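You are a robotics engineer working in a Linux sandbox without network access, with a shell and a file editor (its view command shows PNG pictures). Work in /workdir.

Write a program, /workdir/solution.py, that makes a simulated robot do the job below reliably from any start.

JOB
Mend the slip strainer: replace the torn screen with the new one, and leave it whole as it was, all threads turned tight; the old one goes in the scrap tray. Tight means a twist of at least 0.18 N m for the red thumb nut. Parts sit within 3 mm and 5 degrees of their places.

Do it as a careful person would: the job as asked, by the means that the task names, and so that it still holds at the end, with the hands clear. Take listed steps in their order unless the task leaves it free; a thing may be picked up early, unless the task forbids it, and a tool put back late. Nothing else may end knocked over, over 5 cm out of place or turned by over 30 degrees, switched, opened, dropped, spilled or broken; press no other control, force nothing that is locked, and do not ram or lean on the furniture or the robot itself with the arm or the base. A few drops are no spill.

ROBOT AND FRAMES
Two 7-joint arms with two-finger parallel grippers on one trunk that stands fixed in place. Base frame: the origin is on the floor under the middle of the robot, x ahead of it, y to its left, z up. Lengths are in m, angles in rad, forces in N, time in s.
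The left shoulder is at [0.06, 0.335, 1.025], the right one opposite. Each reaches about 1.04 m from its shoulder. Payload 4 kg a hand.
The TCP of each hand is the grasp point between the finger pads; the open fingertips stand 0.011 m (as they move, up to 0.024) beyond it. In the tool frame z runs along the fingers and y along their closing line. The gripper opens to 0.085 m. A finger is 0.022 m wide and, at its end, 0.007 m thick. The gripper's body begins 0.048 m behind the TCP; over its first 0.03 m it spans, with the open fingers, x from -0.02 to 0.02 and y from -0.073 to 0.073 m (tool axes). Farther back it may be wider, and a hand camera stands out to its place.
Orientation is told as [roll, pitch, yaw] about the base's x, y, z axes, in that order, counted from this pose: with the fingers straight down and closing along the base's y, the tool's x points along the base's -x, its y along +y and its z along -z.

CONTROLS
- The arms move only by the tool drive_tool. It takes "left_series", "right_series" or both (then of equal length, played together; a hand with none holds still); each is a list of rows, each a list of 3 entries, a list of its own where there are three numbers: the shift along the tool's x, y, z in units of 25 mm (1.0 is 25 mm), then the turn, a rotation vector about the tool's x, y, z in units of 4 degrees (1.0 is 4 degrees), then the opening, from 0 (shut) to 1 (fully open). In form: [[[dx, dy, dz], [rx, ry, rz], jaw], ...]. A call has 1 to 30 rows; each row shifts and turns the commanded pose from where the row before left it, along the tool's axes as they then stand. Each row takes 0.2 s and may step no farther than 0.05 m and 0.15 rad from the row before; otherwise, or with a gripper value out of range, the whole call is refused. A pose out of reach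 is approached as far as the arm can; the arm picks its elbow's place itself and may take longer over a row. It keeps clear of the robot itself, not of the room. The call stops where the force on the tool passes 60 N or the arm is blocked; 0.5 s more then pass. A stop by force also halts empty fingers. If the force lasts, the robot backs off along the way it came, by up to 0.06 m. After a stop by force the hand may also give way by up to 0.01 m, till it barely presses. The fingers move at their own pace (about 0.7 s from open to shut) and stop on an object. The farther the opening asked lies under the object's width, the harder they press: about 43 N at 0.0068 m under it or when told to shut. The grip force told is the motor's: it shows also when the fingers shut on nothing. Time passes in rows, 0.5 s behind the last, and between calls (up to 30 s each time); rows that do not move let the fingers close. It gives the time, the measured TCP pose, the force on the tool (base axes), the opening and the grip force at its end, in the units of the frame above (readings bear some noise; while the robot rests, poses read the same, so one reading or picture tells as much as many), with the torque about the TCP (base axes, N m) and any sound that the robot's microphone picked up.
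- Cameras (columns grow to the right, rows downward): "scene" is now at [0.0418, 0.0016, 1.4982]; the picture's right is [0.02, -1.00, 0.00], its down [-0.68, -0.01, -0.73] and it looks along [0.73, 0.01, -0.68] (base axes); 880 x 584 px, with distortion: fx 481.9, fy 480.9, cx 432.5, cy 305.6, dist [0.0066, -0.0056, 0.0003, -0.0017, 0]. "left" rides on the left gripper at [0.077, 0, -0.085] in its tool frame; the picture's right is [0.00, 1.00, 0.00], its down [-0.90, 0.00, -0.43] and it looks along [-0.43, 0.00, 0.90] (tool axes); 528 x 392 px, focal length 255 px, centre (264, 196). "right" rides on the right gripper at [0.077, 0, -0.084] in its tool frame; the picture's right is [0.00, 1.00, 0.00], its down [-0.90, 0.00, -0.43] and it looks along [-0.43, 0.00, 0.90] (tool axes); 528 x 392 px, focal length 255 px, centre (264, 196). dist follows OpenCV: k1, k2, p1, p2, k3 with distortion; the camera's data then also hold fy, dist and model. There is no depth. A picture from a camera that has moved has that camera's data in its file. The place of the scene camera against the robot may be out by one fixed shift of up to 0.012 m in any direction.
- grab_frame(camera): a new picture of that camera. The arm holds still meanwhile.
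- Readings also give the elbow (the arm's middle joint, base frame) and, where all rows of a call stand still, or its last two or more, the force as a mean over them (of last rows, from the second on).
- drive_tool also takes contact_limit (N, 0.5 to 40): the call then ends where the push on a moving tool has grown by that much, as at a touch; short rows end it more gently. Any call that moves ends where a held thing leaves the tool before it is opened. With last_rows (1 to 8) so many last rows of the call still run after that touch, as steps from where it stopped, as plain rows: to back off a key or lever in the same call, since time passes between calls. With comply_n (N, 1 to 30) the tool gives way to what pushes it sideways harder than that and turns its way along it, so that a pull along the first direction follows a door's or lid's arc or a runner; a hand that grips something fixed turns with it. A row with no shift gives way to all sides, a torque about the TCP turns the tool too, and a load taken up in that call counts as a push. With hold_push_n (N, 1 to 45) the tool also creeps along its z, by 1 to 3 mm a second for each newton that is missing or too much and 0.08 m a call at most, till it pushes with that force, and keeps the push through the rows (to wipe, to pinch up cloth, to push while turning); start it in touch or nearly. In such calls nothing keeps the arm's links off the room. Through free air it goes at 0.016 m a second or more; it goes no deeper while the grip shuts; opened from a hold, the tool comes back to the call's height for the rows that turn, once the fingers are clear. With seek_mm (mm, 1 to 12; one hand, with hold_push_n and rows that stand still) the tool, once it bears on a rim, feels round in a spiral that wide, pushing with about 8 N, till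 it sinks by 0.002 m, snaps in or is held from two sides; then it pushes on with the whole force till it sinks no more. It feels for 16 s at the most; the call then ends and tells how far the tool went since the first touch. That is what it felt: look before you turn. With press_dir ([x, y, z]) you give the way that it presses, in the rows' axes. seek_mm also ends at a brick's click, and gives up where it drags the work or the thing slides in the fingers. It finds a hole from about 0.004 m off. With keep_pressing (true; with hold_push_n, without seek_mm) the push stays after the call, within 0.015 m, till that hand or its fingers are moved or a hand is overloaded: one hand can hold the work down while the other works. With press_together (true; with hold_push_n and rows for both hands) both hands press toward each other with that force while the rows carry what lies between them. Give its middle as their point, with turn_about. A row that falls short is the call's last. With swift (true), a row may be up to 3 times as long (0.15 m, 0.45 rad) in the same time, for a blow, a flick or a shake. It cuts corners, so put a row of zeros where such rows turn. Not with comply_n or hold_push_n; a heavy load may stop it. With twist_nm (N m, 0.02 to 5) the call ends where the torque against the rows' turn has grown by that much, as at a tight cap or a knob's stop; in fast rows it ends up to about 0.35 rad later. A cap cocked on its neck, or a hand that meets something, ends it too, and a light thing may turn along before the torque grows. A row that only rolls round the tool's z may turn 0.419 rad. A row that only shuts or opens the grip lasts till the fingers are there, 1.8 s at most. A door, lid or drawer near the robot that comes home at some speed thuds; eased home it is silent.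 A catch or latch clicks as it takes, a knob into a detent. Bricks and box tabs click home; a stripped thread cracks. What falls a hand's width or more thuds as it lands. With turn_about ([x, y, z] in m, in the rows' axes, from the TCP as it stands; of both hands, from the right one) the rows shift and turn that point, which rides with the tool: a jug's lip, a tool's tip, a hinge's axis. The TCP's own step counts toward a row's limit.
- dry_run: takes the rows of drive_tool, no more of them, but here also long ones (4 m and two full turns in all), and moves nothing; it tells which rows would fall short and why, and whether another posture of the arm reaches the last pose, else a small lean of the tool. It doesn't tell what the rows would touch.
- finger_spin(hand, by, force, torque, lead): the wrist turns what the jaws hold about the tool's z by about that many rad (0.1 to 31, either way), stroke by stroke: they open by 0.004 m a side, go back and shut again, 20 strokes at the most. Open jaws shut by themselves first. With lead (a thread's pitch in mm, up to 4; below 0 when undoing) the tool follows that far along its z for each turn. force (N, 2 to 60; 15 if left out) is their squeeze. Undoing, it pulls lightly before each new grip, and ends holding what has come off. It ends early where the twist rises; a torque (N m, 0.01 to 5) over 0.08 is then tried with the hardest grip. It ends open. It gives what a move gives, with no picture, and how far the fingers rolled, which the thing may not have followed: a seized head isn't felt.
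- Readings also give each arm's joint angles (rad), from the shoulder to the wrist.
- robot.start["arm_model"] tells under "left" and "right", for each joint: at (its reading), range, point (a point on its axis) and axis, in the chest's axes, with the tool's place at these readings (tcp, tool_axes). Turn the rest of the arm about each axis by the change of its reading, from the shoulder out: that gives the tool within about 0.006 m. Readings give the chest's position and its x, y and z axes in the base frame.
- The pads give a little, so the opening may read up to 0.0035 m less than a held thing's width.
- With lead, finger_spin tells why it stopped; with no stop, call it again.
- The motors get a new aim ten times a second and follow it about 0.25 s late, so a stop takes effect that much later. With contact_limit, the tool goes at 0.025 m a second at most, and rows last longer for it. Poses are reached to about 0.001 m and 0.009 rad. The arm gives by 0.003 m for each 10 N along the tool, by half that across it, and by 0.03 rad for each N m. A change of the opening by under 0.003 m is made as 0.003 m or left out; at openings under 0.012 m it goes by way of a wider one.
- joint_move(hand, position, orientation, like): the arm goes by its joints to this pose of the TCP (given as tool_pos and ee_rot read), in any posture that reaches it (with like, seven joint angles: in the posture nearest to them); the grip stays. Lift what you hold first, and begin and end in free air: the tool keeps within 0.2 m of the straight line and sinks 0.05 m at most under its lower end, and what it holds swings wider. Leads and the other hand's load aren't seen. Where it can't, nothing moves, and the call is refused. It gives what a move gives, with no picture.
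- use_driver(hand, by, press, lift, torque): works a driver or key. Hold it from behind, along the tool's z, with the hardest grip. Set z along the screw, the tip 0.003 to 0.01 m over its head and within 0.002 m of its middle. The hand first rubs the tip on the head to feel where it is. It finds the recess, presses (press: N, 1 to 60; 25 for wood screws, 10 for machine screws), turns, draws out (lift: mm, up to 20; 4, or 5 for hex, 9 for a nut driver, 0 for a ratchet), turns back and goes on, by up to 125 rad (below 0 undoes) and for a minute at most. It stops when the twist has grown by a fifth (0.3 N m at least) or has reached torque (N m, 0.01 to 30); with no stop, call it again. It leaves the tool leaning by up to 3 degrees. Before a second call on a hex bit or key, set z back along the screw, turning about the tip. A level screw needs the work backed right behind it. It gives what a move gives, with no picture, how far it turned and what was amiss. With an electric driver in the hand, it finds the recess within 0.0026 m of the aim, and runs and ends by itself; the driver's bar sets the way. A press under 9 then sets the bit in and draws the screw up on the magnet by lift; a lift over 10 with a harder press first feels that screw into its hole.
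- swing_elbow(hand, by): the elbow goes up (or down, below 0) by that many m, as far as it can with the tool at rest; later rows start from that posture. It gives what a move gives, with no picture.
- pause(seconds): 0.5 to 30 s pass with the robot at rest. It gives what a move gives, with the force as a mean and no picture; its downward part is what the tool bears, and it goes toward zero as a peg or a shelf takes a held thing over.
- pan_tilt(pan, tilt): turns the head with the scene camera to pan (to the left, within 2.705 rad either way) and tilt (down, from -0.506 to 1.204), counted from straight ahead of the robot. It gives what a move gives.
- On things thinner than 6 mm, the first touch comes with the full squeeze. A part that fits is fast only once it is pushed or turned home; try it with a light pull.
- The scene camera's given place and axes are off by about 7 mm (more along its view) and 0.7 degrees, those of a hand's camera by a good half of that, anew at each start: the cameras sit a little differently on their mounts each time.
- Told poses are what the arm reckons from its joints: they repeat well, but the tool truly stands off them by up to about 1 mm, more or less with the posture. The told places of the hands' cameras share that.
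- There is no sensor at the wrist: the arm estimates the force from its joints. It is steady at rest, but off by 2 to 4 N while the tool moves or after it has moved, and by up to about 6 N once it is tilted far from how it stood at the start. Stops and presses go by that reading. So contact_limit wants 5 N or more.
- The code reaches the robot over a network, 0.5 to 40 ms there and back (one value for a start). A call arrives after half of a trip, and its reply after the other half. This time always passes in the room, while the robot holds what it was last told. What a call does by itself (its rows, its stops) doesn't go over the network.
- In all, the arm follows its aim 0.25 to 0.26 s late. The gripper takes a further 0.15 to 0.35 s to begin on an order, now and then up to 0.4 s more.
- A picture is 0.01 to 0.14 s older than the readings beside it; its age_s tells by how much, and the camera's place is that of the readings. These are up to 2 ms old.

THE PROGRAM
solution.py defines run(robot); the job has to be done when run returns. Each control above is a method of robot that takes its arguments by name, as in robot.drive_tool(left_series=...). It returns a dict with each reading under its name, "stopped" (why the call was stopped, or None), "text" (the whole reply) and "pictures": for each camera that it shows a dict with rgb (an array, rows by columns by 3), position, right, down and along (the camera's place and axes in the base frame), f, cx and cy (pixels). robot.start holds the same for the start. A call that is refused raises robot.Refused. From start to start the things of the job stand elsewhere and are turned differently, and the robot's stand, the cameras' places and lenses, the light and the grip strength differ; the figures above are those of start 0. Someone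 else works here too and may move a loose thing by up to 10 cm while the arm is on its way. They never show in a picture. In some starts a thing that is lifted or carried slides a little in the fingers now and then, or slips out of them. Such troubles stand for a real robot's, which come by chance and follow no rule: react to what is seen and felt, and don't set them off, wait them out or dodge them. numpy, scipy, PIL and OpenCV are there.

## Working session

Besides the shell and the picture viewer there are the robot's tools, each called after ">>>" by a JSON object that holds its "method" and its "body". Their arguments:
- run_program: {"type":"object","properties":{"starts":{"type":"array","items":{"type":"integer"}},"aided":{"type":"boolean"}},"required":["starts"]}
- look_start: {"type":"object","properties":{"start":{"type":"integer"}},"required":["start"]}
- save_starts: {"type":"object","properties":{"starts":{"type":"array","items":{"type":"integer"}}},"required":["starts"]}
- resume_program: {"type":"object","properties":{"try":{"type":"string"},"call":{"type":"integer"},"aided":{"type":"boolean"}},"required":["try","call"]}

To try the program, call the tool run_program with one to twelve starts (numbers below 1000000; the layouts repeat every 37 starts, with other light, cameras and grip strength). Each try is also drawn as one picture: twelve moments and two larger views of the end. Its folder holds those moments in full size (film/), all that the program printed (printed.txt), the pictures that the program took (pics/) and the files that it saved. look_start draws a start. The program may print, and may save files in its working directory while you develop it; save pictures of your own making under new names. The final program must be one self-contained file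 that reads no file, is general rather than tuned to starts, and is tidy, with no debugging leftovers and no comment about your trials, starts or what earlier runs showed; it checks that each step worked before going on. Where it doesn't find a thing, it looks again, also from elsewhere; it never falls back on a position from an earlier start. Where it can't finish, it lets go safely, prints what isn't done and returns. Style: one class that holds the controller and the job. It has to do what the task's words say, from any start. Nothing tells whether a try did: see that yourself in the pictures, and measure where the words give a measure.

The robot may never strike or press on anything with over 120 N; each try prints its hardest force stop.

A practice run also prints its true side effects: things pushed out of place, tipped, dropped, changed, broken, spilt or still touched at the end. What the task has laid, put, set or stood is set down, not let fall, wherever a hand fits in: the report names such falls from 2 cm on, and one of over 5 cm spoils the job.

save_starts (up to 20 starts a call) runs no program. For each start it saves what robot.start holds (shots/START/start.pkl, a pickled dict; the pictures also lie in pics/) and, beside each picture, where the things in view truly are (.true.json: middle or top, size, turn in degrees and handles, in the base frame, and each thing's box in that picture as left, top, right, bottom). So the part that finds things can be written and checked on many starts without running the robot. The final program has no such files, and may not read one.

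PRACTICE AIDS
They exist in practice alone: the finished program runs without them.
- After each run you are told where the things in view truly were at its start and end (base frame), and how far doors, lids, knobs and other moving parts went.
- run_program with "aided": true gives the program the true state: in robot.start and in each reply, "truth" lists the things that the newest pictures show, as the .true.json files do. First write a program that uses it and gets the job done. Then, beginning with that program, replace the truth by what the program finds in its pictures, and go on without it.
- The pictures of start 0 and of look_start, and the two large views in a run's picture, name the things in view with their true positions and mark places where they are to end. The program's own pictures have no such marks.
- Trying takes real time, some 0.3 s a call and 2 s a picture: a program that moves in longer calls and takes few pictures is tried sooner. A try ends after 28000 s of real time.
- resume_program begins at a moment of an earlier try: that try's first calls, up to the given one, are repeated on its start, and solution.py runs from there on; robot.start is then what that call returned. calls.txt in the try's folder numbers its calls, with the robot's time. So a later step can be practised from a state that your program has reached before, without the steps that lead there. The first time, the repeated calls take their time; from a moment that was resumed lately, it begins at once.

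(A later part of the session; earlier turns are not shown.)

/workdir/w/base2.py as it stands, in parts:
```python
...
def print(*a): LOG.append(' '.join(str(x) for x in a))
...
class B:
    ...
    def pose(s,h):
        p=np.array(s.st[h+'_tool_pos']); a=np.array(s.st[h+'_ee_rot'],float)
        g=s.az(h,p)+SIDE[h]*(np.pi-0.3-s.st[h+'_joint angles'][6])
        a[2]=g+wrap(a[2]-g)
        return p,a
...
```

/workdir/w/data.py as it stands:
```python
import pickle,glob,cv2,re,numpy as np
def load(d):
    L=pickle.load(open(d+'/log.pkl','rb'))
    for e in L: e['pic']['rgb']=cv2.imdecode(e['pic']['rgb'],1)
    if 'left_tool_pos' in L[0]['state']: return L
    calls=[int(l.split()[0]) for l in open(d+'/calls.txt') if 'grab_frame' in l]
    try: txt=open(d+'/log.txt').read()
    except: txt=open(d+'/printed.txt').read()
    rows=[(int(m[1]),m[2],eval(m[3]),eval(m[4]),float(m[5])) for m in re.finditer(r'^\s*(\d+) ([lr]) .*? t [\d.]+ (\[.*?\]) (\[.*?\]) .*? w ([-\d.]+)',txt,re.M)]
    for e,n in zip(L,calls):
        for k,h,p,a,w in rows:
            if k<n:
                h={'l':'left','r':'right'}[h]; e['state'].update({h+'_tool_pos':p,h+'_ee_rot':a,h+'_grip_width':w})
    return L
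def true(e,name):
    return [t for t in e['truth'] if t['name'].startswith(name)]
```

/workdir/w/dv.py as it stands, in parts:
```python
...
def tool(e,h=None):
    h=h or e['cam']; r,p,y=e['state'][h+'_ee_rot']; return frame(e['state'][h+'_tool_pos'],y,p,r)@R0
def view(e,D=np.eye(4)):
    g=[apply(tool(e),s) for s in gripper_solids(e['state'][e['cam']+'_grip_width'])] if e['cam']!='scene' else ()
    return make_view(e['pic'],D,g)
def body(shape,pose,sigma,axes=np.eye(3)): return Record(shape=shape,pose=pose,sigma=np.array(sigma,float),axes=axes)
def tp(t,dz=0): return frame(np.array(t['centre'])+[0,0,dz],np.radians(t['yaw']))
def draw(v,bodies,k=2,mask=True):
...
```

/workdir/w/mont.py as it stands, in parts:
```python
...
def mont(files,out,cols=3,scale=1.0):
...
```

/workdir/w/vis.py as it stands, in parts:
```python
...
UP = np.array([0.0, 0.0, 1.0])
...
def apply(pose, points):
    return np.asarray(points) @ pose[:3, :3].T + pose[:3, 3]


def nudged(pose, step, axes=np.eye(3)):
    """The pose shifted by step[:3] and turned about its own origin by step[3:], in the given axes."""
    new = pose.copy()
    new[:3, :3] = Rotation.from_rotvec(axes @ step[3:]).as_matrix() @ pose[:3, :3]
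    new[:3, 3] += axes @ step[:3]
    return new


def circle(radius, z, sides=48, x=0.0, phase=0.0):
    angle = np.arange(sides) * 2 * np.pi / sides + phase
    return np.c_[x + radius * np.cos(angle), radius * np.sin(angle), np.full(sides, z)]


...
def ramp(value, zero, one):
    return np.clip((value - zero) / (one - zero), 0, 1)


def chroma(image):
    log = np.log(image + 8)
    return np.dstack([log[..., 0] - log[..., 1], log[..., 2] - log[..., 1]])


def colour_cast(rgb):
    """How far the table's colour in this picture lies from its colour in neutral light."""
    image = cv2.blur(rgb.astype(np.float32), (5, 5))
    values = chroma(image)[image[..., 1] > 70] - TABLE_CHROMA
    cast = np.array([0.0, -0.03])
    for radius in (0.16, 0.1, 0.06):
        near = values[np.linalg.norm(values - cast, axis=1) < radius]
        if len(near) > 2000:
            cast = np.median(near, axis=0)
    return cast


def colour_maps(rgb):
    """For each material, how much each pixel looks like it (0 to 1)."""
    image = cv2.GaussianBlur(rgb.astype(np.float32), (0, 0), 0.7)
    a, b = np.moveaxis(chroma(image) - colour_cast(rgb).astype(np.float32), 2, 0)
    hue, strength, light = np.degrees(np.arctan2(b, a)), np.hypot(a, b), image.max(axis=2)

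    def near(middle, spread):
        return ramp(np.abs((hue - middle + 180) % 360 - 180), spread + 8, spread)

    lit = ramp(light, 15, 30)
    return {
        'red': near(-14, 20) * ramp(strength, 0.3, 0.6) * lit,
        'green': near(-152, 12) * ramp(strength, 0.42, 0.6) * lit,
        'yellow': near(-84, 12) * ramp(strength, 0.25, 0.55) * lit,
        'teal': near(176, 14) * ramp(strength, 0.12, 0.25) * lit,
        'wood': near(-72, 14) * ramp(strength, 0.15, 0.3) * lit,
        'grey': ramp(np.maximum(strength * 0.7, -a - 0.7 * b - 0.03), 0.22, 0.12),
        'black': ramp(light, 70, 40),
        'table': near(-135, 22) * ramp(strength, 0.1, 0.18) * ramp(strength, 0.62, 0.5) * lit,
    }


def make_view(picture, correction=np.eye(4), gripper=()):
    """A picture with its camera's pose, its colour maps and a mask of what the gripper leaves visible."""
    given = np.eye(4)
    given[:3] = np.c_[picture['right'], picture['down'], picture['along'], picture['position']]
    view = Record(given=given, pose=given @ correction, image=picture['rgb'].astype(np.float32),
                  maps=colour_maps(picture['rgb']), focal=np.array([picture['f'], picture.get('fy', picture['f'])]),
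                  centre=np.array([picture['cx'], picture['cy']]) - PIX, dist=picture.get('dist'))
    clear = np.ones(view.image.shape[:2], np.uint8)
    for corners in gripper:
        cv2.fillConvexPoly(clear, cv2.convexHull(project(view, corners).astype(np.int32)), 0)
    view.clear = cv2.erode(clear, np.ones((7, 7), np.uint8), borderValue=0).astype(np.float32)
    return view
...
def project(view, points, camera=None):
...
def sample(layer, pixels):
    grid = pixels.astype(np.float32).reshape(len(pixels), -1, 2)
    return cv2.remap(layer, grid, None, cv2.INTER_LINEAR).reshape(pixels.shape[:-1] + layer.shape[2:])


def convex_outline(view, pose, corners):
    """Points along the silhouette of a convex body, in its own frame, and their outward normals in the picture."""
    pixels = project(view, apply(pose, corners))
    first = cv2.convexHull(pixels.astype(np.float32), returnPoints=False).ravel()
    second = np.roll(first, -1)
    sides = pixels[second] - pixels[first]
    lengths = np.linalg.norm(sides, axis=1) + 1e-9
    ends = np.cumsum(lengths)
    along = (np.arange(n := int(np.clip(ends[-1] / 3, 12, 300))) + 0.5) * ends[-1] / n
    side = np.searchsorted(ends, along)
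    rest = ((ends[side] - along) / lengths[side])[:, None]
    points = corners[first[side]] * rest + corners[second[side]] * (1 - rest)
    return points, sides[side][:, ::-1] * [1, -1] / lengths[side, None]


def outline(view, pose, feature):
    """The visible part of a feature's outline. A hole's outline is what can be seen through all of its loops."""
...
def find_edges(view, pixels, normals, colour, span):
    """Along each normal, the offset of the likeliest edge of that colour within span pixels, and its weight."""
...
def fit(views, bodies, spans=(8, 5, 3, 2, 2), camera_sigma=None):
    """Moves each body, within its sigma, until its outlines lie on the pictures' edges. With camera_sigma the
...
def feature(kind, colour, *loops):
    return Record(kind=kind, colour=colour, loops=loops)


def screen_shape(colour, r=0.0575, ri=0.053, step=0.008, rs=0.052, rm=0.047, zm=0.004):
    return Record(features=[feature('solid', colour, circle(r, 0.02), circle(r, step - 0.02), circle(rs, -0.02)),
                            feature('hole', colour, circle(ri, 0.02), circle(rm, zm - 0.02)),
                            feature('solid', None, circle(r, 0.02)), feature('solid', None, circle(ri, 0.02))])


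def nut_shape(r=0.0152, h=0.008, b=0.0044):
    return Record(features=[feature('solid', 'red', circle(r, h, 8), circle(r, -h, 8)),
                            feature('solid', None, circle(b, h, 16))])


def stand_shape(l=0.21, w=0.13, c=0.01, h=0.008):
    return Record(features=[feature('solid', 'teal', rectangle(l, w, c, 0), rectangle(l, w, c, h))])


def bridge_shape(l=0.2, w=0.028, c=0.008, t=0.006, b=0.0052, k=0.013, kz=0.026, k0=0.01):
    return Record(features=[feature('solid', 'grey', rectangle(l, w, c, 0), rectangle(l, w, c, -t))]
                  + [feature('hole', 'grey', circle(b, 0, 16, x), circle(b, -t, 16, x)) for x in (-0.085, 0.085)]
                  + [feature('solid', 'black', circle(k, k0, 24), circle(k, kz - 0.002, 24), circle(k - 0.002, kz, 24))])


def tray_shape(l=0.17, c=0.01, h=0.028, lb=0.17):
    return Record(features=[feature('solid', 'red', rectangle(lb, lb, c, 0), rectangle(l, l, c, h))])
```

View /workdir/w/a.png

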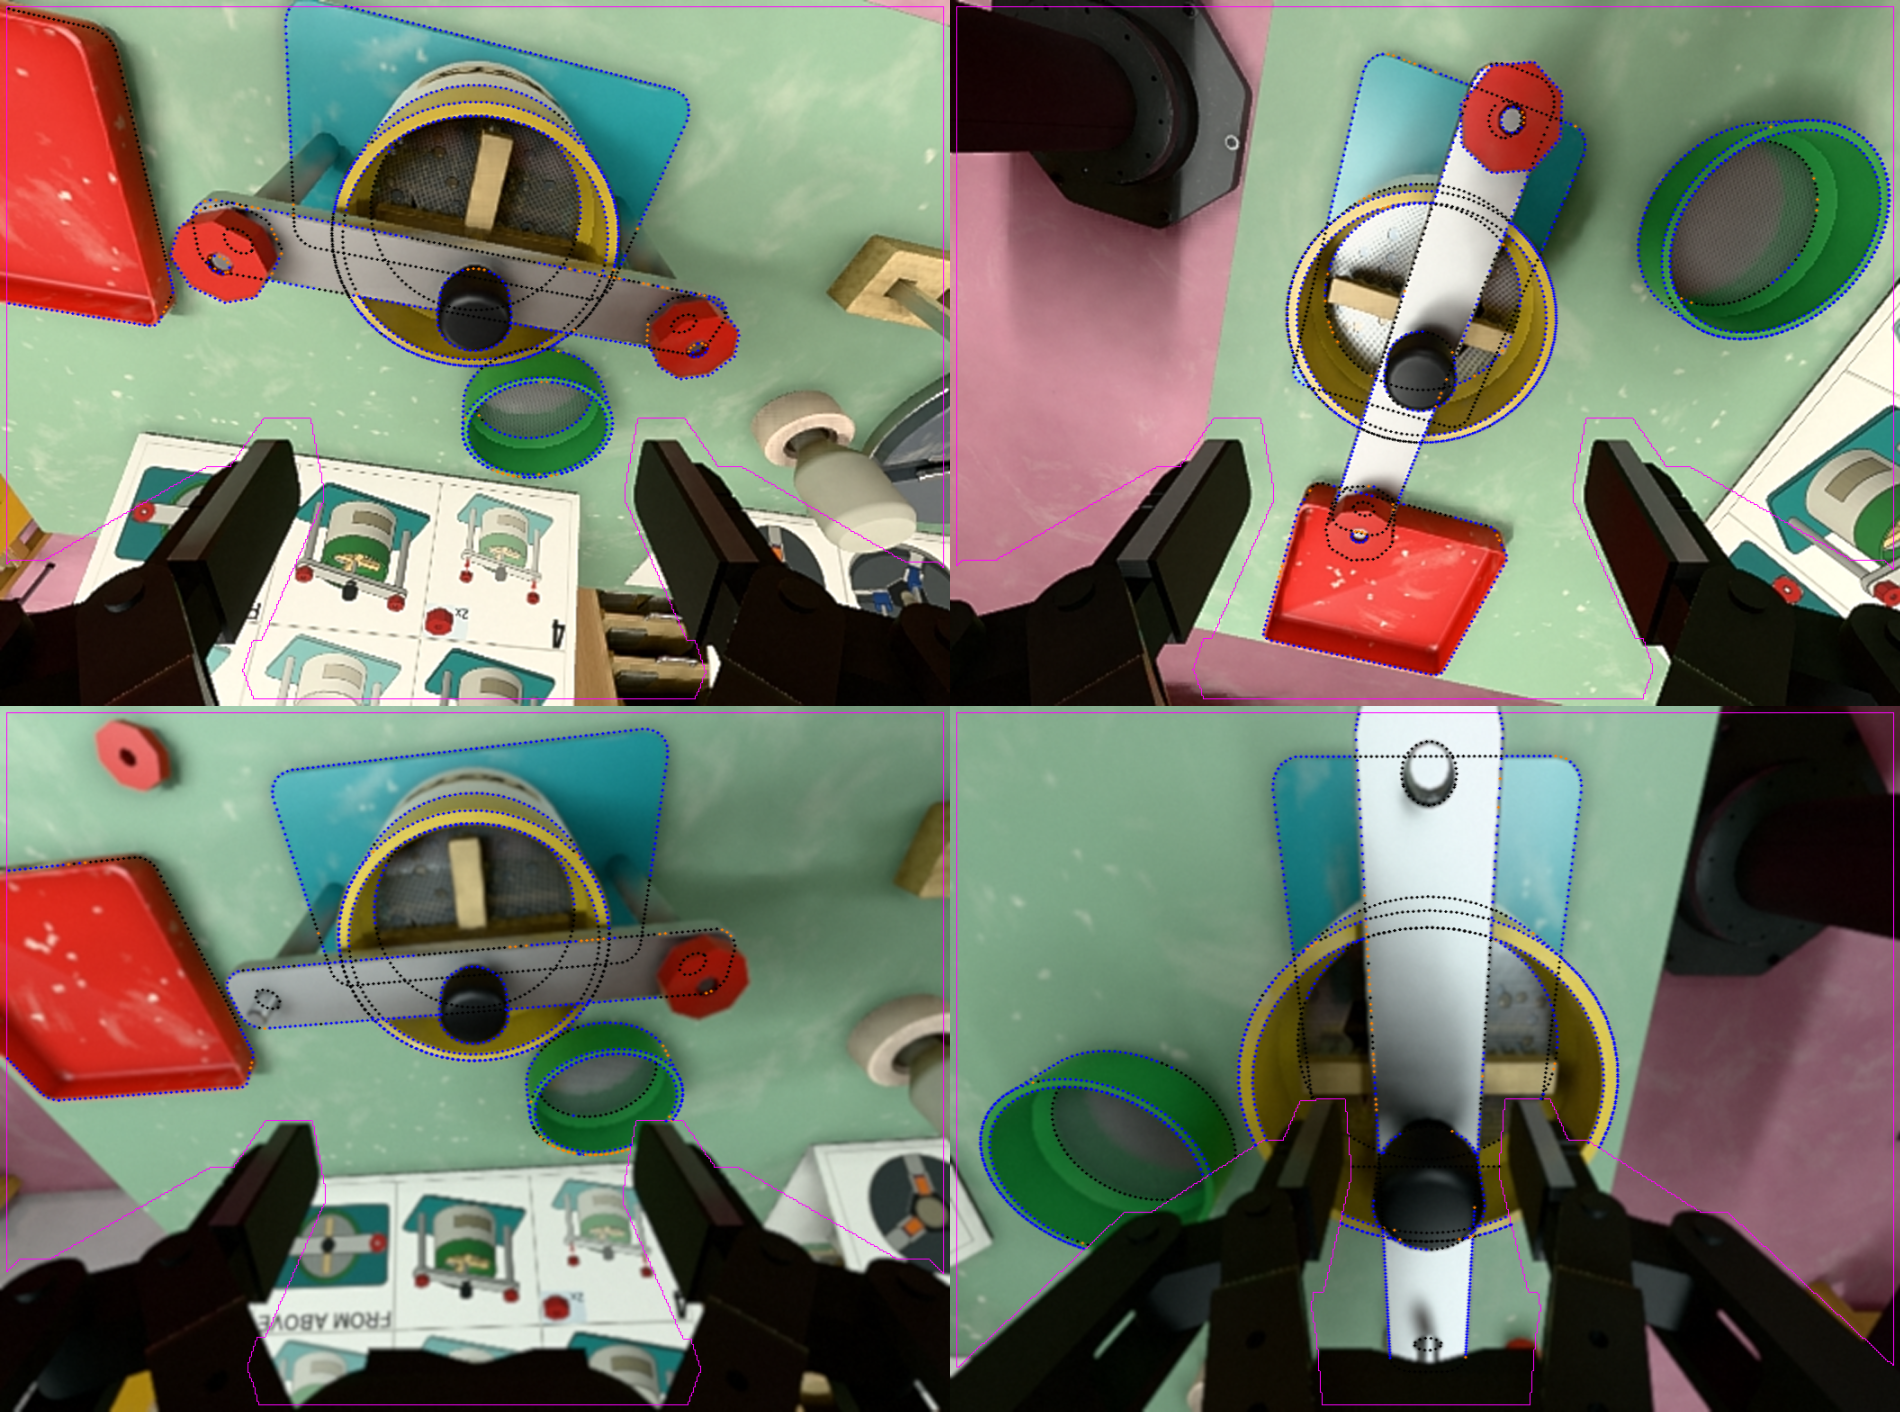

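```bash
cd /workdir && python3 - <<'E'
import re
s=open('w/vis.py').read()
s=s.replace("r=0.0575, ri=0.053, step=0.008, rs=0.052, rm=0.047, zm=0.004","r=0.0575, ri=0.0533, step=0.0087, rs=0.0512, rm=0.0488, zm=0.004")
s=s.replace("r=0.0152, h=0.008, b=0.0044","r=0.0148, h=0.008, b=0.0034")
s=s.replace("l=0.21, w=0.13, c=0.01, h=0.008","l=0.2088, w=0.1291, c=0.0129, h=0.0067")
s=s.replace("l=0.2, w=0.028, c=0.008, t=0.006, b=0.0052, k=0.013, kz=0.026, k0=0.01","l=0.198, w=0.0268, c=0.0084, t=0.002, b=0.0053, k=0.0124, kz=0.0246, k0=0.009")
s=s.replace("l=0.17, c=0.01, h=0.028, lb=0.17","l=0.168, c=0.0092, h=0.0274, lb=0.16")
open('w/vis.py','w').write(s)
E
cat > w/t7.py <<'E'
from dv import *
for run in (111,222,259,37):
  L=load('runs/007_start%d'%run); T=L[0]['truth']
  for h in ('right','left'):
    E=[e for e in L if e['cam']==h and e['tag'] in('cal',)]
    E+=[e for e in L if e['tag']=='at bridge' and e['cam']==h][:1]+[e for e in L if e['tag']=='over nut' and e['cam']==h][:1]
    g=lambda n:[t for t in T if t['name'].startswith(n)]
    s=[.01,.01,0,0,0,.05]; out=[]
    V=[view(e) for e in E]; f0=V[0].focal.copy()
    B=[body(stand_shape(),tp(g('str')[0],-0.071),s),body(screen_shape('yellow'),tp(g('torn')[0]),[.01,.01,0,0,0,0]),body(screen_shape('green'),tp(g('new')[0]),[.01,.01,0,0,0,0]),body(bridge_shape(),tp(g('brush')[0],0.015),s)]
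    for k in (0.97,0.98,0.99,1,1.01,1.02,1.03):
        for v in V: v.focal=f0*k
        fit(V,B,(10,6,4,3,2,2),np.array([.004,.004,.008]+[.007]*3)); D=np.linalg.inv(V[0].given)@V[0].pose
        w=np.concatenate([m[5] for m in fit.matches]); out.append('%.2f/%.1f'%((w*np.minimum(abs(fit.miss),1.5)).sum()/w.sum(),D[2,3]*1000))
    print(run,h,f0[0],out)
E
python3 w/t7.py
```

```text
111 right 254.6 ['0.45/11.5', '0.40/9.6', '0.33/7.6', '0.27/5.6', '0.29/3.8', '0.35/1.8', '0.42/-0.2']
111 left 254.6 ['0.51/2.2', '0.47/0.1', '0.42/-2.0', '0.40/-3.9', '0.43/-5.7', '0.48/-7.6', '0.53/-9.5']
222 right 254.6 ['0.43/4.6', '0.39/2.6', '0.33/0.4', '0.29/-1.6', '0.31/-3.5', '0.36/-5.5', '0.43/-7.4']
222 left 254.6 ['0.56/3.8', '0.49/1.9', '0.43/0.0', '0.40/-1.7', '0.41/-3.4', '0.47/-5.1', '0.53/-6.8']
259 right 254.6 ['0.45/13.3', '0.39/11.4', '0.35/9.5', '0.34/7.5', '0.36/5.6', '0.41/3.7', '0.44/1.6']
259 left 254.6 ['0.52/18.3', '0.47/16.3', '0.40/14.4', '0.37/12.6', '0.39/10.9', '0.45/9.3', '0.50/7.5']
37 right 254.6 ['0.42/0.6', '0.37/-1.4', '0.31/-3.6', '0.27/-5.7', '0.28/-7.6', '0.33/-9.7', '0.40/-11.7']
37 left 254.6 ['0.54/8.9', '0.48/6.9', '0.41/4.9', '0.36/3.0', '0.37/1.4', '0.44/-0.3', '0.50/-2.1']
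```

```bash
cd /workdir && cat >> w/dv.py <<'E'
CAM=np.array([.003,.003,.008]+[.007]*3)
def calib(L,h):
    E=[e for e in L if e['cam']==h and e['tag']=='cal']; T=L[0]['truth']
    g=lambda n:[t for t in T if t['name'].startswith(n)]; s=[.01,.01,0,0,0,.05]
    B=[body(stand_shape(),tp(g('str')[0],-0.071),s),body(screen_shape('yellow'),tp(g('torn')[0]),[.01,.01,0,0,0,0]),body(bridge_shape(),tp(g('brush')[0],0.015),s)]
    return fit([view(e) for e in E],B,(14,10,6,4,3,2,2),CAM)
E
cat > w/t8.py <<'E'
from dv import *
rng=np.random.default_rng(0); res={}; ims=[]
SH={'red':(nut_shape(),0,[.004,.001,.004,.02,.15,.3]),'new':(screen_shape('green'),0,[.005,.002,.005,.04,.15,.06]),'torn':(screen_shape('yellow'),0,[.005,.002,.005,.04,.15,.06]),'brush':(bridge_shape(),0.015,[.005,.001,.005,.02,.15,.02])}
for run in (111,222,259,37,185,74):
  L=load('runs/007_start%d'%run); D={h:calib(L,h) for h in('left','right')}
  for i,e in enumerate(L):
    if not e['tag'].startswith('held'): continue
    k=e['tag'].split()[1]; X=tool(e); ts=true(e,k)
    if not ts or e['state'][e['cam']+'_grip_width']<0.002: continue
    t=min(ts,key=lambda t:np.linalg.norm(np.array(t['centre'])-X[:3,3]))
    if t['tilt']>2: continue
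    sh,dz,sg=SH[k]; T0=tp(t,dz); v=view(e,D[e['cam']])
    b=body(sh,nudged(T0,rng.uniform(-1,1,6)*[.003,.0005,.003,0,.06,.0],X[:3,:3]),sg,X[:3,:3])
    fit([v],[b],(16,12,8,5,3,2,2))
    d=X[:3,:3].T@(b.pose[:3,3]-T0[:3,3])*1000; ax=X[:3,:3].T@np.cross(UP,b.pose[:3,2])
    r=np.r_[d,np.degrees(ax[:2]),b.score,b.support]; res.setdefault(k,[]).append(r)
    if (abs(d).max()>2.5 or abs(r[3:5]).max()>4) and len(ims)<9: ims.append(draw(v,[b],2)[100:700,150:1000] if k!='red' else cv2.resize(draw(v,[b],4)[800:1220,760:1355],(850,600))); print(run,i,k,np.round(r,1))
np.set_printoptions(suppress=True,precision=2)
for k,r in res.items(): r=np.array(r); print(k,len(r),'mean',r.mean(0),'sd',r.std(0),'minscore',r[:,5].min())
mont(ims,'w/a.png',3,0.7)
E
python3 w/t8.py
```

```text
111 6 red [-1.6 -0.   0.2  0.  14.8  0.6 27. ]
111 7 red [-3.5  0.5  2.6 -0.2 12.2  0.7 36.1]
111 14 red [-1.7 -0.4  2.6  0.2 10.6  0.5 22.8]
111 15 red [-0.4 -0.  -2.6  0.   1.4  0.4 18.5]
111 35 new [ 2.000e-01 -5.000e-01  3.200e+00  0.000e+00  2.300e+00  6.000e-01
  3.124e+02]
111 36 new [-1.300e+00 -1.500e+00 -2.200e+00  3.000e-01  5.500e+00  6.000e-01
  3.287e+02]
111 37 new [ -0.9  -1.   -2.4   0.4   5.6   0.6 331.8]
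111 38 new [ -0.9  -1.7  -2.5   0.6   5.8   0.6 335.8]
111 50 red [-3.3  0.1  4.6 -0.1 -1.9  0.7 32. ]
red 60 mean [-1.41  0.05  0.66 -0.    3.43  0.48 24.07] sd [1.78 0.35 2.27 0.13 4.93 0.11 5.64] minscore 0.2794640858968099
brush 46 mean [ -0.63   0.04   0.66   0.05   0.3    0.62 177.61] sd [ 0.78  0.67  0.7   0.15  0.47  0.1  29.74] minscore 0.4534971478042342
torn 18 mean [ -0.26  -0.76   0.86   0.12  -0.08   0.81 470.62] sd [ 0.53  0.73  0.37  0.22  0.23  0.04 30.22] minscore 0.7169260551425292
new 30 mean [ -0.46  -0.57   0.18  -0.4    2.59   0.64 366.46] sd [ 1.33  1.37  2.47  0.81  2.88  0.16 97.49] minscore 0.41689155947777534
```

View /workdir/w/a.png

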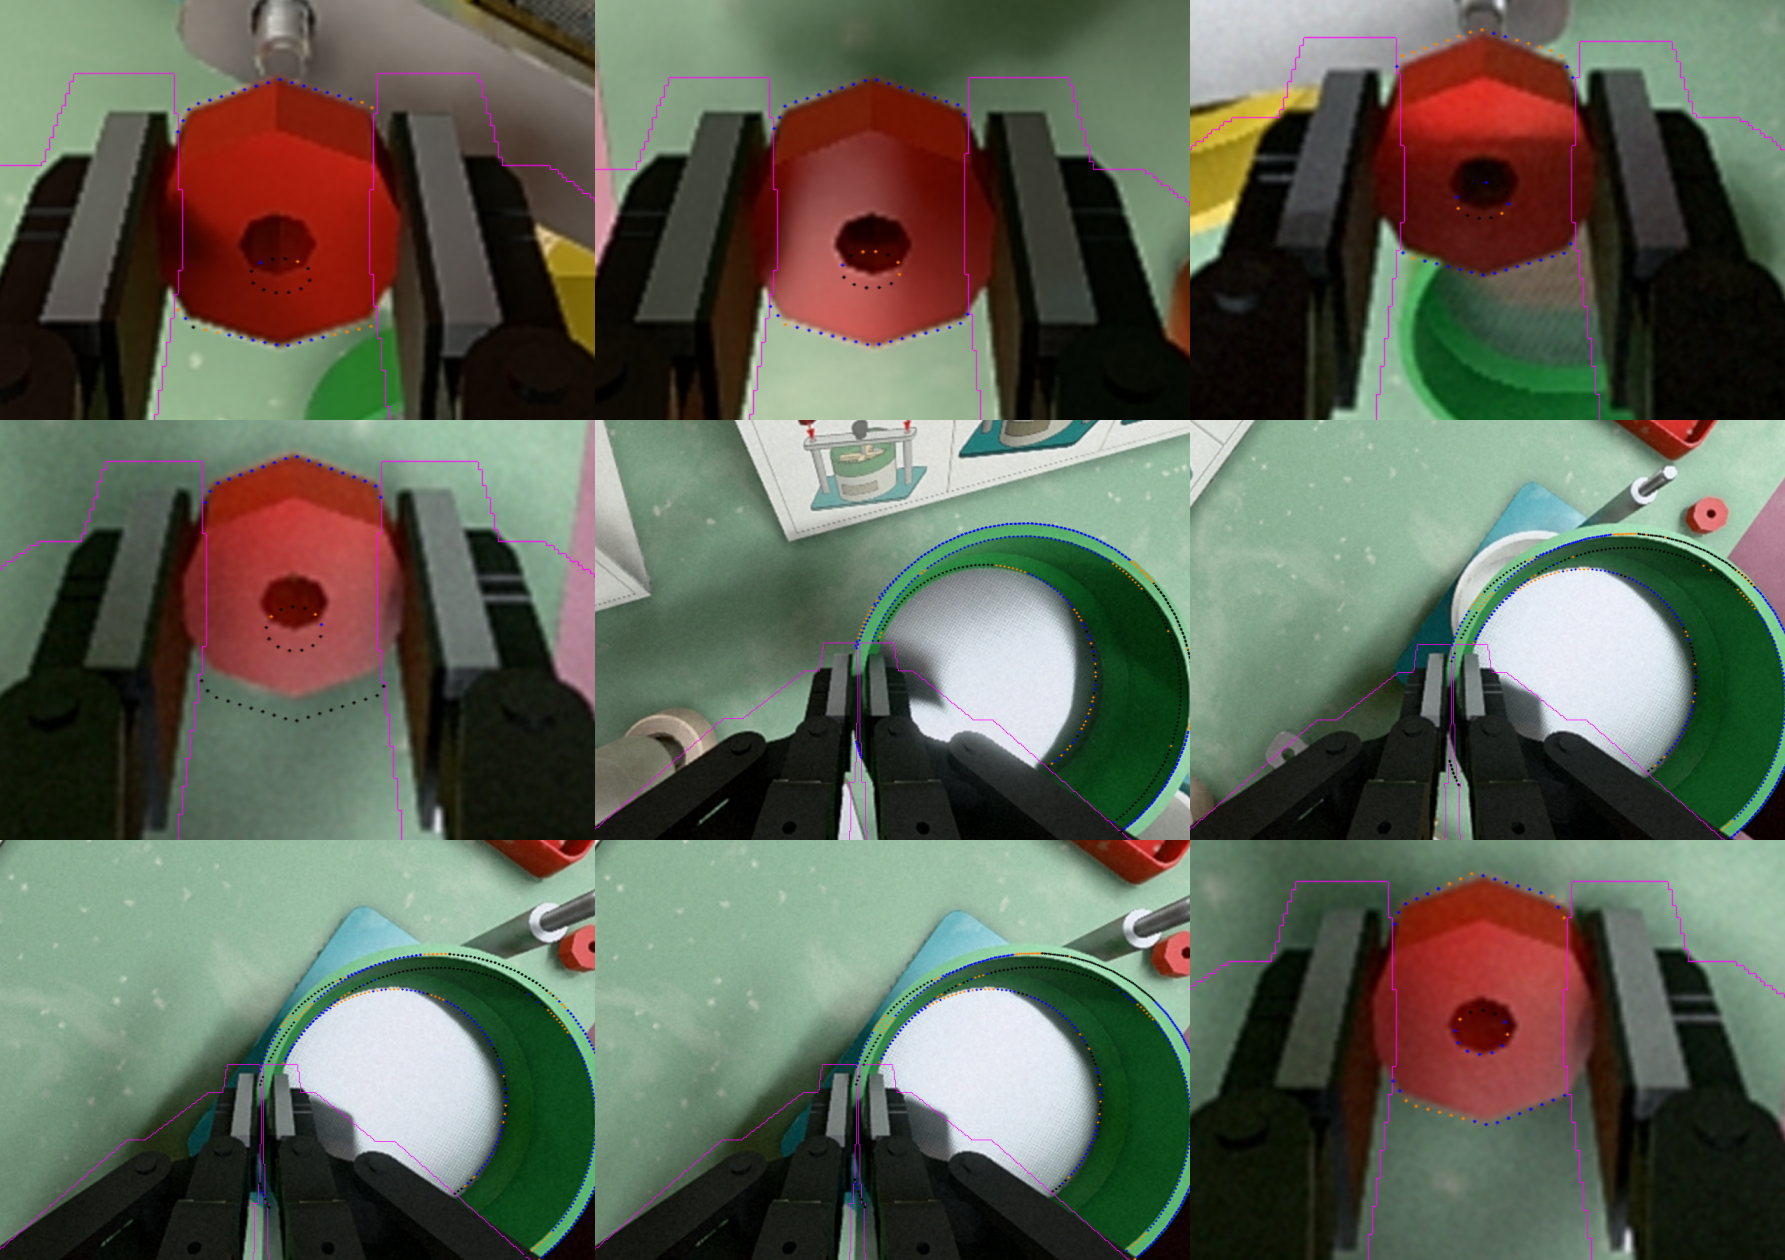

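```bash
cd /workdir && python3 - <<'E'
s=open('w/vis.py').read()
s=s.replace('''    return cast


def colour_maps''','''    return cast, np.median(image[image[..., 1] > 70][:, 1][np.linalg.norm(values - cast, axis=1) < 0.1].tolist() or [160])


def colour_maps''')
s=s.replace("    a, b = np.moveaxis(chroma(image) - colour_cast(rgb).astype(np.float32), 2, 0)","    cast, level = colour_cast(rgb)\n    a, b = np.moveaxis(chroma(image) - cast.astype(np.float32), 2, 0)")
s=s.replace("    lit = ramp(light, 15, 30)\n","    lit = ramp(light, 15, 30)\n    vivid = ramp(strength - 0.2 * ramp(light / float(level), 0.9, 0.45), 0.33, 0.45)\n")
s=s.replace("'green': near(-152, 12) * ramp(strength, 0.42, 0.6) * lit","'green': near(-150, 13) * vivid * lit")
s=s.replace("        'black': ramp","        'darker': -1.5 * np.log(image.sum(axis=2) + 20),\n        'black': ramp")
s=s.replace("ramp(strength, 0.62, 0.5) * lit","(1 - vivid) * lit")
s=s.replace("feature('solid', None, circle(ri, 0.02))","feature('solid', 'darker', circle(ri, 0.02))")
i=s.index('def nut_shape'); j=s.index('def stand_shape')
s=s[:i]+'''def nut_shape(r=0.015, h=0.008, h0=0.005, b=0.004):
    return Record(features=[feature('solid', 'red', circle(r, h, 8), circle(r, -h0, 8)), feature('solid', None, circle(r, h, 8)),
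                            feature('solid', 'darker', circle(b, h, 8))])


'''+s[j:]
s=s.replace("np.ones((7, 7), np.uint8), borderValue","np.ones((5, 5), np.uint8), borderValue")
s=s.replace("ends[-1] / 3, 12, 300","ends[-1] / 2, 16, 300")
open('w/vis.py','w').write(s)
E
cat > w/t9.py <<'E'
from dv import *
from scipy.spatial import cKDTree
P=dict(r=0.015,h=0.008,h0=0.005,b=0.004); S=[]; ims=[]
for run in (111,222,259,37,185):
  L=load('runs/007_start%d'%run); D={h:calib(L,h) for h in('left','right')}
  for i,e in enumerate(L):
    if e['cam']=='scene' or e['tag'] not in('held red','nut on table','over nut','cal','at bridge'): continue
    v=view(e,D[e['cam']]); v.maps={k:v.maps[k] for k in('red','darker')}
    for t in true(e,'red'):
        d=np.linalg.norm(np.array(t['centre'])-v.pose[:3,3]); 
        if d>0.2 or t['tilt']>1 or sample(v.clear,project(v,np.array([t['centre']])))[0]<1: continue
        S.append((v,tp(t),e['tag']))
print(len(S))
for it in range(5):
    A=[]; Bs=[]
    for v,T,tag in S:
        b=body(nut_shape(**P),T,[.001,.001,0,0,0,.1]); fit([v],[b],(6,4,3,2)); Bs.append(b); pert=[]
        for n in P: P[n]+=3e-4; pert.append(nut_shape(**P)); P[n]-=3e-4
        for i,f in enumerate(b.shape.features):
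            X,N=outline(v,b.pose,f)
            if len(X)<4: continue
            px=project(v,apply(b.pose,X)); o,w=find_edges(v,px,N,f.colour,3); J=[]
            for sh in pert:
                X2,N2=outline(v,b.pose,sh.features[i]); p2=project(v,apply(b.pose,X2)); d,j=cKDTree(p2).query(px)
                J.append(np.clip(((p2[j]-px)*N2[j]).sum(1),-1.5,1.5)*(d<3)/3e-4)
            A.append(np.c_[np.array(J).T,o,w])
    M=np.vstack(A); J,o,w=M[:,:-2],M[:,-2],M[:,-1]; x=np.zeros(4)
    for sc in (2,1,1,.7,.5):
        t=w/(1+((o-J@x)/sc)**2)**2; x=np.linalg.solve(J.T@(J*t[:,None])+np.eye(4)*1e6,J.T@(t*o))
    for n,d in zip(P,x): P[n]+=d
    print({n:round(float(v*1000),2) for n,v in P.items()},np.median(abs(o[w>.5])),np.mean([b.score for b in Bs]))
for (v,T,tag),b in list(zip(S,Bs))[::6][:12]:
    u=project(v,b.pose[:3,3]).astype(int); im=cv2.copyMakeBorder(draw(v,[b],4),200,200,200,200,0); ims.append(im[u[1]*4+30:u[1]*4+370,u[0]*4+30:u[0]*4+370])
mont(ims,'w/a.png',6,0.9)
E
python3 w/t9.py
```

```text
102
{'r': 14.84, 'h': 7.99, 'h0': 2.45, 'b': 4.12} 0.3839489109814167 0.7468338852083434
{'r': 14.78, 'h': 7.95, 'h0': 2.55, 'b': 4.14} 0.18372505903244019 0.8843772043793598
{'r': 14.77, 'h': 7.92, 'h0': 2.6, 'b': 4.14} 0.16901757568120956 0.8842418772904813
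{'r': 14.77, 'h': 7.89, 'h0': 2.64, 'b': 4.14} 0.1673380732536316 0.8840267384442335
{'r': 14.78, 'h': 7.86, 'h0': 2.67, 'b': 4.15} 0.1686454713344574 0.8854184005251459
```

View /workdir/w/a.png

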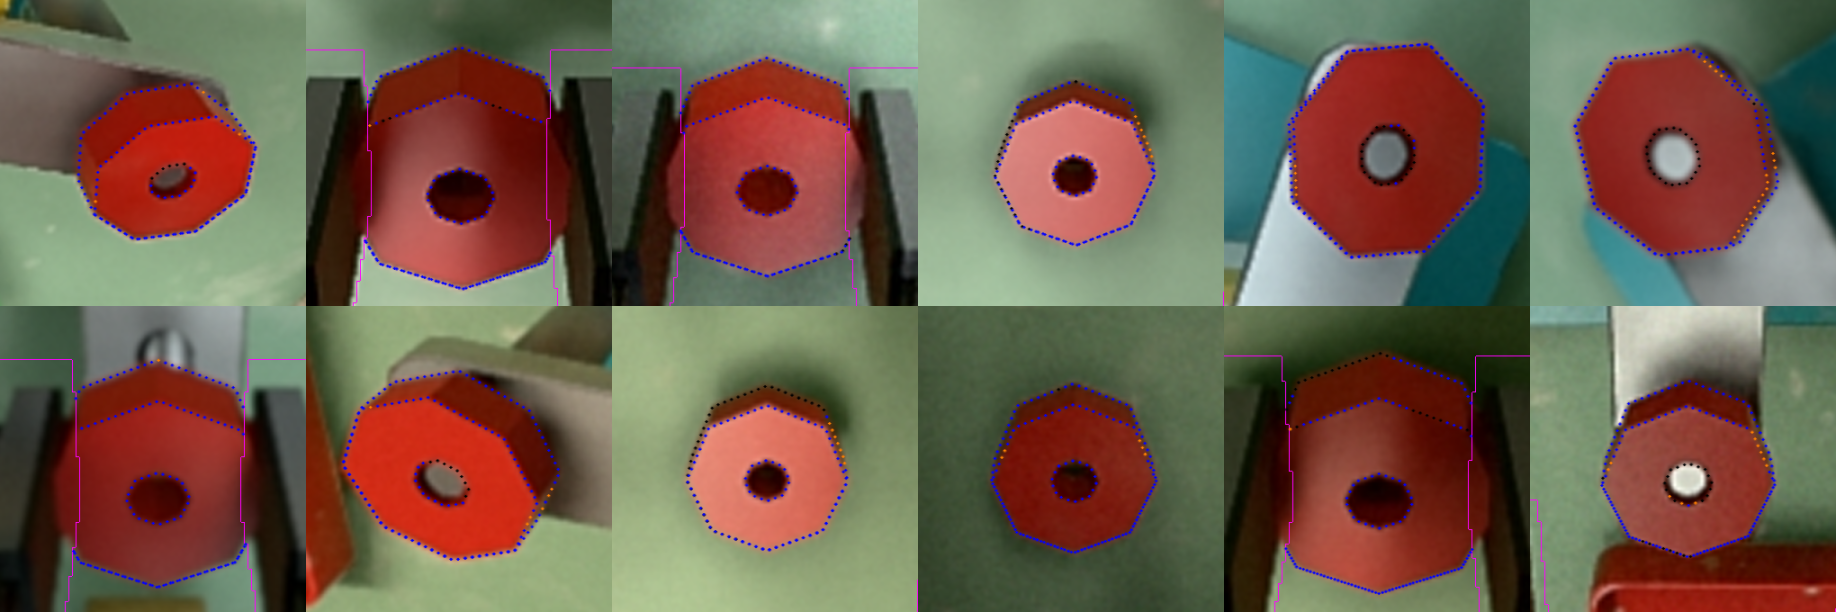

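```bash
cd /workdir && sed -i 's/r=0.015, h=0.008, h0=0.005, b=0.004/r=0.0148, h=0.008, h0=0.0026, b=0.00415/' w/vis.py && sed -i 's/print(run,i,k,np.round(r,1))/print(run,i,k,np.round(r,1).tolist())/' w/t8.py && sed -i 's/^mont(ims/L=load("runs\/007_start0"); e=[e for e in L if e["tag"]=="done"][0]; ims.append(cv2.resize(e["pic"]["rgb"][...,::-1],(850,600)))\nmont(ims/' w/t8.py && python3 w/t8.py
```

```text
185 65 red [2.8, 0.2, -1.3, 0.2, 1.7, 0.9, 117.3]
red 60 mean [  0.46   0.05   0.6   -0.02  -0.29   0.91 126.64] sd [ 0.66  0.61  0.78  0.19  0.82  0.07 11.55] minscore 0.7485871795039849
brush 46 mean [ -0.61   0.05   0.62   0.06   0.24   0.6  210.85] sd [ 0.77  0.66  0.63  0.18  0.35  0.11 36.51] minscore 0.4262023412880777
torn 18 mean [ -0.27  -0.75   0.87   0.11  -0.08   0.77 573.16] sd [ 0.52  0.73  0.36  0.22  0.22  0.05 51.44] minscore 0.6557406783989599
new 30 mean [  0.39   0.03   0.93  -0.96   0.14   0.79 551.98] sd [ 0.83  0.84  0.51  0.57  0.29  0.05 56.85] minscore 0.7002403663061455
```

View /workdir/w/a.png

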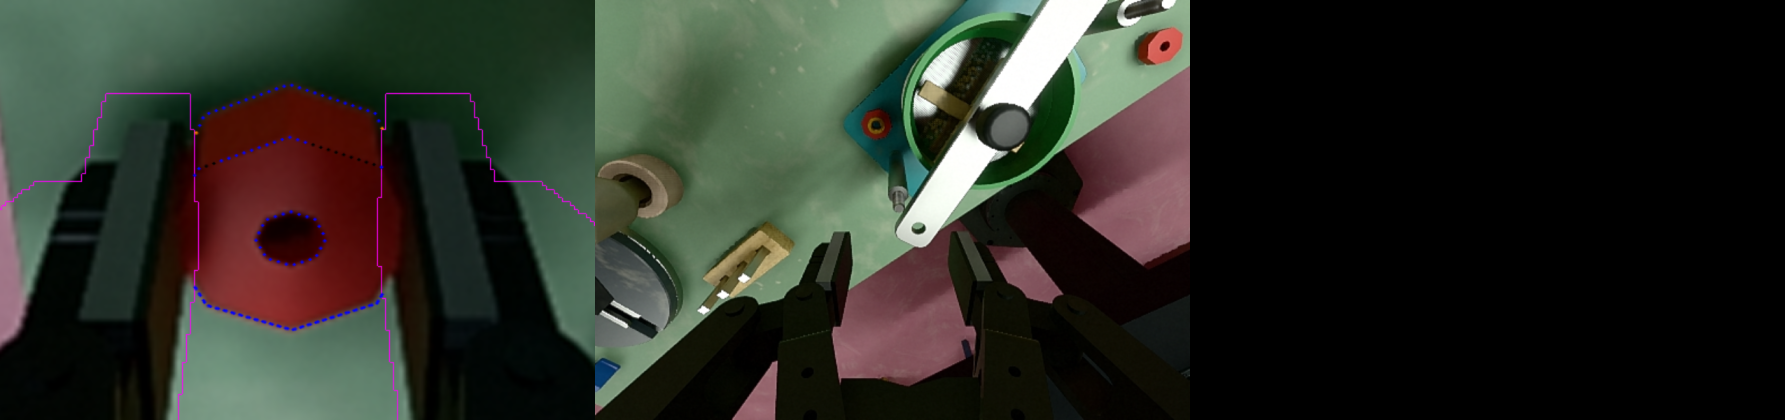

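```bash
cd /workdir && grep -A1 " spin \| seek " runs/007_start111/log.txt | cut -c1-330 | grep -v "^--" | sed -n '1,6p;13,22p'; grep -h "^        \[" runs/00[67]*/log.txt | sed 's/[-0-9.]\+/N/g' | cut -c1-230 | sort | uniq -c | sort -rn | head -14; grep -h " w 0.00" runs/007_start148/log.txt | cut -c1-170 | sed -n '1p;12p;$p'; python3 -c "
import pickle; print(pickle.load(open('shots/0/start.pkl','rb')).keys())"
```

```text
 17 r spin t 106.9 [0.5988, -0.0394, 0.8973] [-0.014, 0.003, 0.517] F [-1.2, 0.1, 0.5] Tz 0.0 w 0.042 0.1 j47 1.021 2.801
        ['fingers rolled: -14.661', 'strokes: 6']
 18 r spin t 178.7 [0.5996, -0.0394, 0.8987] [0.005, -0.009, 0.522] F [-1.1, 0.9, -0.4] Tz 0.01 w 0.0415 0.0 j47 1.038 2.831
        ['fingers rolled: -12.566', 'strokes: 5']
 19 r spin t 248.8 [0.5992, -0.0399, 0.9064] [0.003, -0.01, 0.52] F [-1.3, 1.0, -1.4] Tz -0.17 w 0.0276 34.4 j47 1.03 2.838
        ['fingers rolled: -12.566', 'strokes: 5', 'stopped: it has come off its thread and is still held']
151 l seek t 653.7 [0.5982, 0.1313, 0.9026] [-0.005, 0.003, 1.567] F [-1.1, -0.1, 2.2] Tz 0.02 w 0.0276 35.3 j47 1.234 1.155
        ['the left tool went since the first touch: [-0.0022, -0.0019, -0.0063]', 'stopped in row 3 (left hand): it sank and bears again, or is held from two sides; the commanded pose is now the measured one']
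153 l spin t 716.5 [0.5985, 0.1312, 0.8995] [-0.005, 0.013, -0.531] F [-1.0, 0.6, 1.7] Tz -0.15 w 0.042 0.1 j47 1.196 2.934
        ['fingers rolled: 14.661', 'strokes: 6']
155 l spin t 778.4 [0.5989, 0.1311, 0.8988] [-0.007, 0.004, -0.354] F [-2.0, 1.6, 1.7] Tz -0.08 w 0.042 0.0 j47 1.208 2.761
        ['fingers rolled: 12.392', 'strokes: 5']
157 l spin t 848.0 [0.598, 0.132, 0.8983] [0.005, -0.005, 1.908] F [-1.1, 0.8, 0.8] Tz -0.19 w 0.042 0.0 j47 1.222 0.757
        ['fingers rolled: 11.24', 'strokes: 6', 'stopped: the twist at the wrist rose to the torque asked for']
200 r spin t 980.3 [0.5985, -0.0392, 0.8992] [-0.012, -0.007, 0.522] F [0.7, -1.5, -1.0] Tz 0.01 w 0.042 0.0 j47 1.073 -2.85
        ['fingers rolled: 16.755', 'strokes: 6']
     58         ['fingers rolled: N', 'strokes: N']
     38         ["stopped in row N (left hand): the force on the tool changed by as much as was asked; the commanded pose now lies on the row's line, as far along as the tool got"]
     28         ["stopped in row N (right hand): the force on the tool changed by as much as was asked; the commanded pose now lies on the row's line, as far along as the tool got"]
     18         ['stopped in row N (right hand): the torque grew by the amount asked; the commanded pose is now the measured one']
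     16         ['fingers rolled: N', 'strokes: N', 'stopped: it has come off its thread and is still held']
     13         ['stopped in row N (left hand): the torque grew by the amount asked; the commanded pose is now the measured one']
     13         ['fingers rolled: N', 'strokes: N', 'stopped: the twist at the wrist rose to the torque asked for']
      8         ['the left tool went since the first touch: [N, N, N]', 'stopped in row N (left hand): it sank and bears again, or is held from two sides; the commanded pose is now the measured one']
      3         ['the left tool went since the first touch: [N, N, N]']
      2         ['the right tool went since the first touch: [N, N, N]']
      2         ['stopped in row N (right hand): the force on the tool passed its limit at N N (the readings are from after the stop); the commanded pose is now the measured one']
      1         ['the right tool went since the first touch: [N, N, N]', 'stopped in row N (right hand): it sank and bears again, or is held from two sides; the commanded pose is now the measured one']
      1         ['stopped in row N (left hand): the held thing left the tool; the commanded pose is now the measured one']
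      1         ['heard: thud', 'fingers rolled: N', 'strokes: N', 'stopped: the grip shut on nothing']
 81 r grip t 553.5 [0.5436, 0.0459, 0.852] [0.0, 0.003, -1.571] F [-1.9, 0.5, 1.2] Tz 0.21 w 0.0038 35.3 j47 1.101 0.754
111 l go t 595.4 [0.5412, 0.0443, 0.8751] [0.007, 0.002, 1.572] F [0.8, 0.5, -1.3] Tz -0.11 w 0.0046 35.5 j47 1.319 0.942
113 l touch t 599.9 [0.542, 0.0449, 0.8521] [0.002, 0.004, 1.576] F [-0.3, 1.0, 0.6] Tz -0.01 w 0.0046 36.1 j47 1.351 0.935
dict_keys(['stopped', 'text', 'time_s', 'left_tool_pos', 'left_ee_rot', 'left_ft_force', 'left_wrist_torque', 'left_grip_width', 'left_gripper_force', 'left_joint angles', 'left_elbow', 'right_tool_pos', 'right_ee_rot', 'right_ft_force', 'right_wrist_torque', 'right_grip_width', 'right_gripper_force', 'right_joint angles', 'right_elbow', 'chest position', 'chest axes', 'head pan, tilt', 'pictures', 'arm_model'])
```

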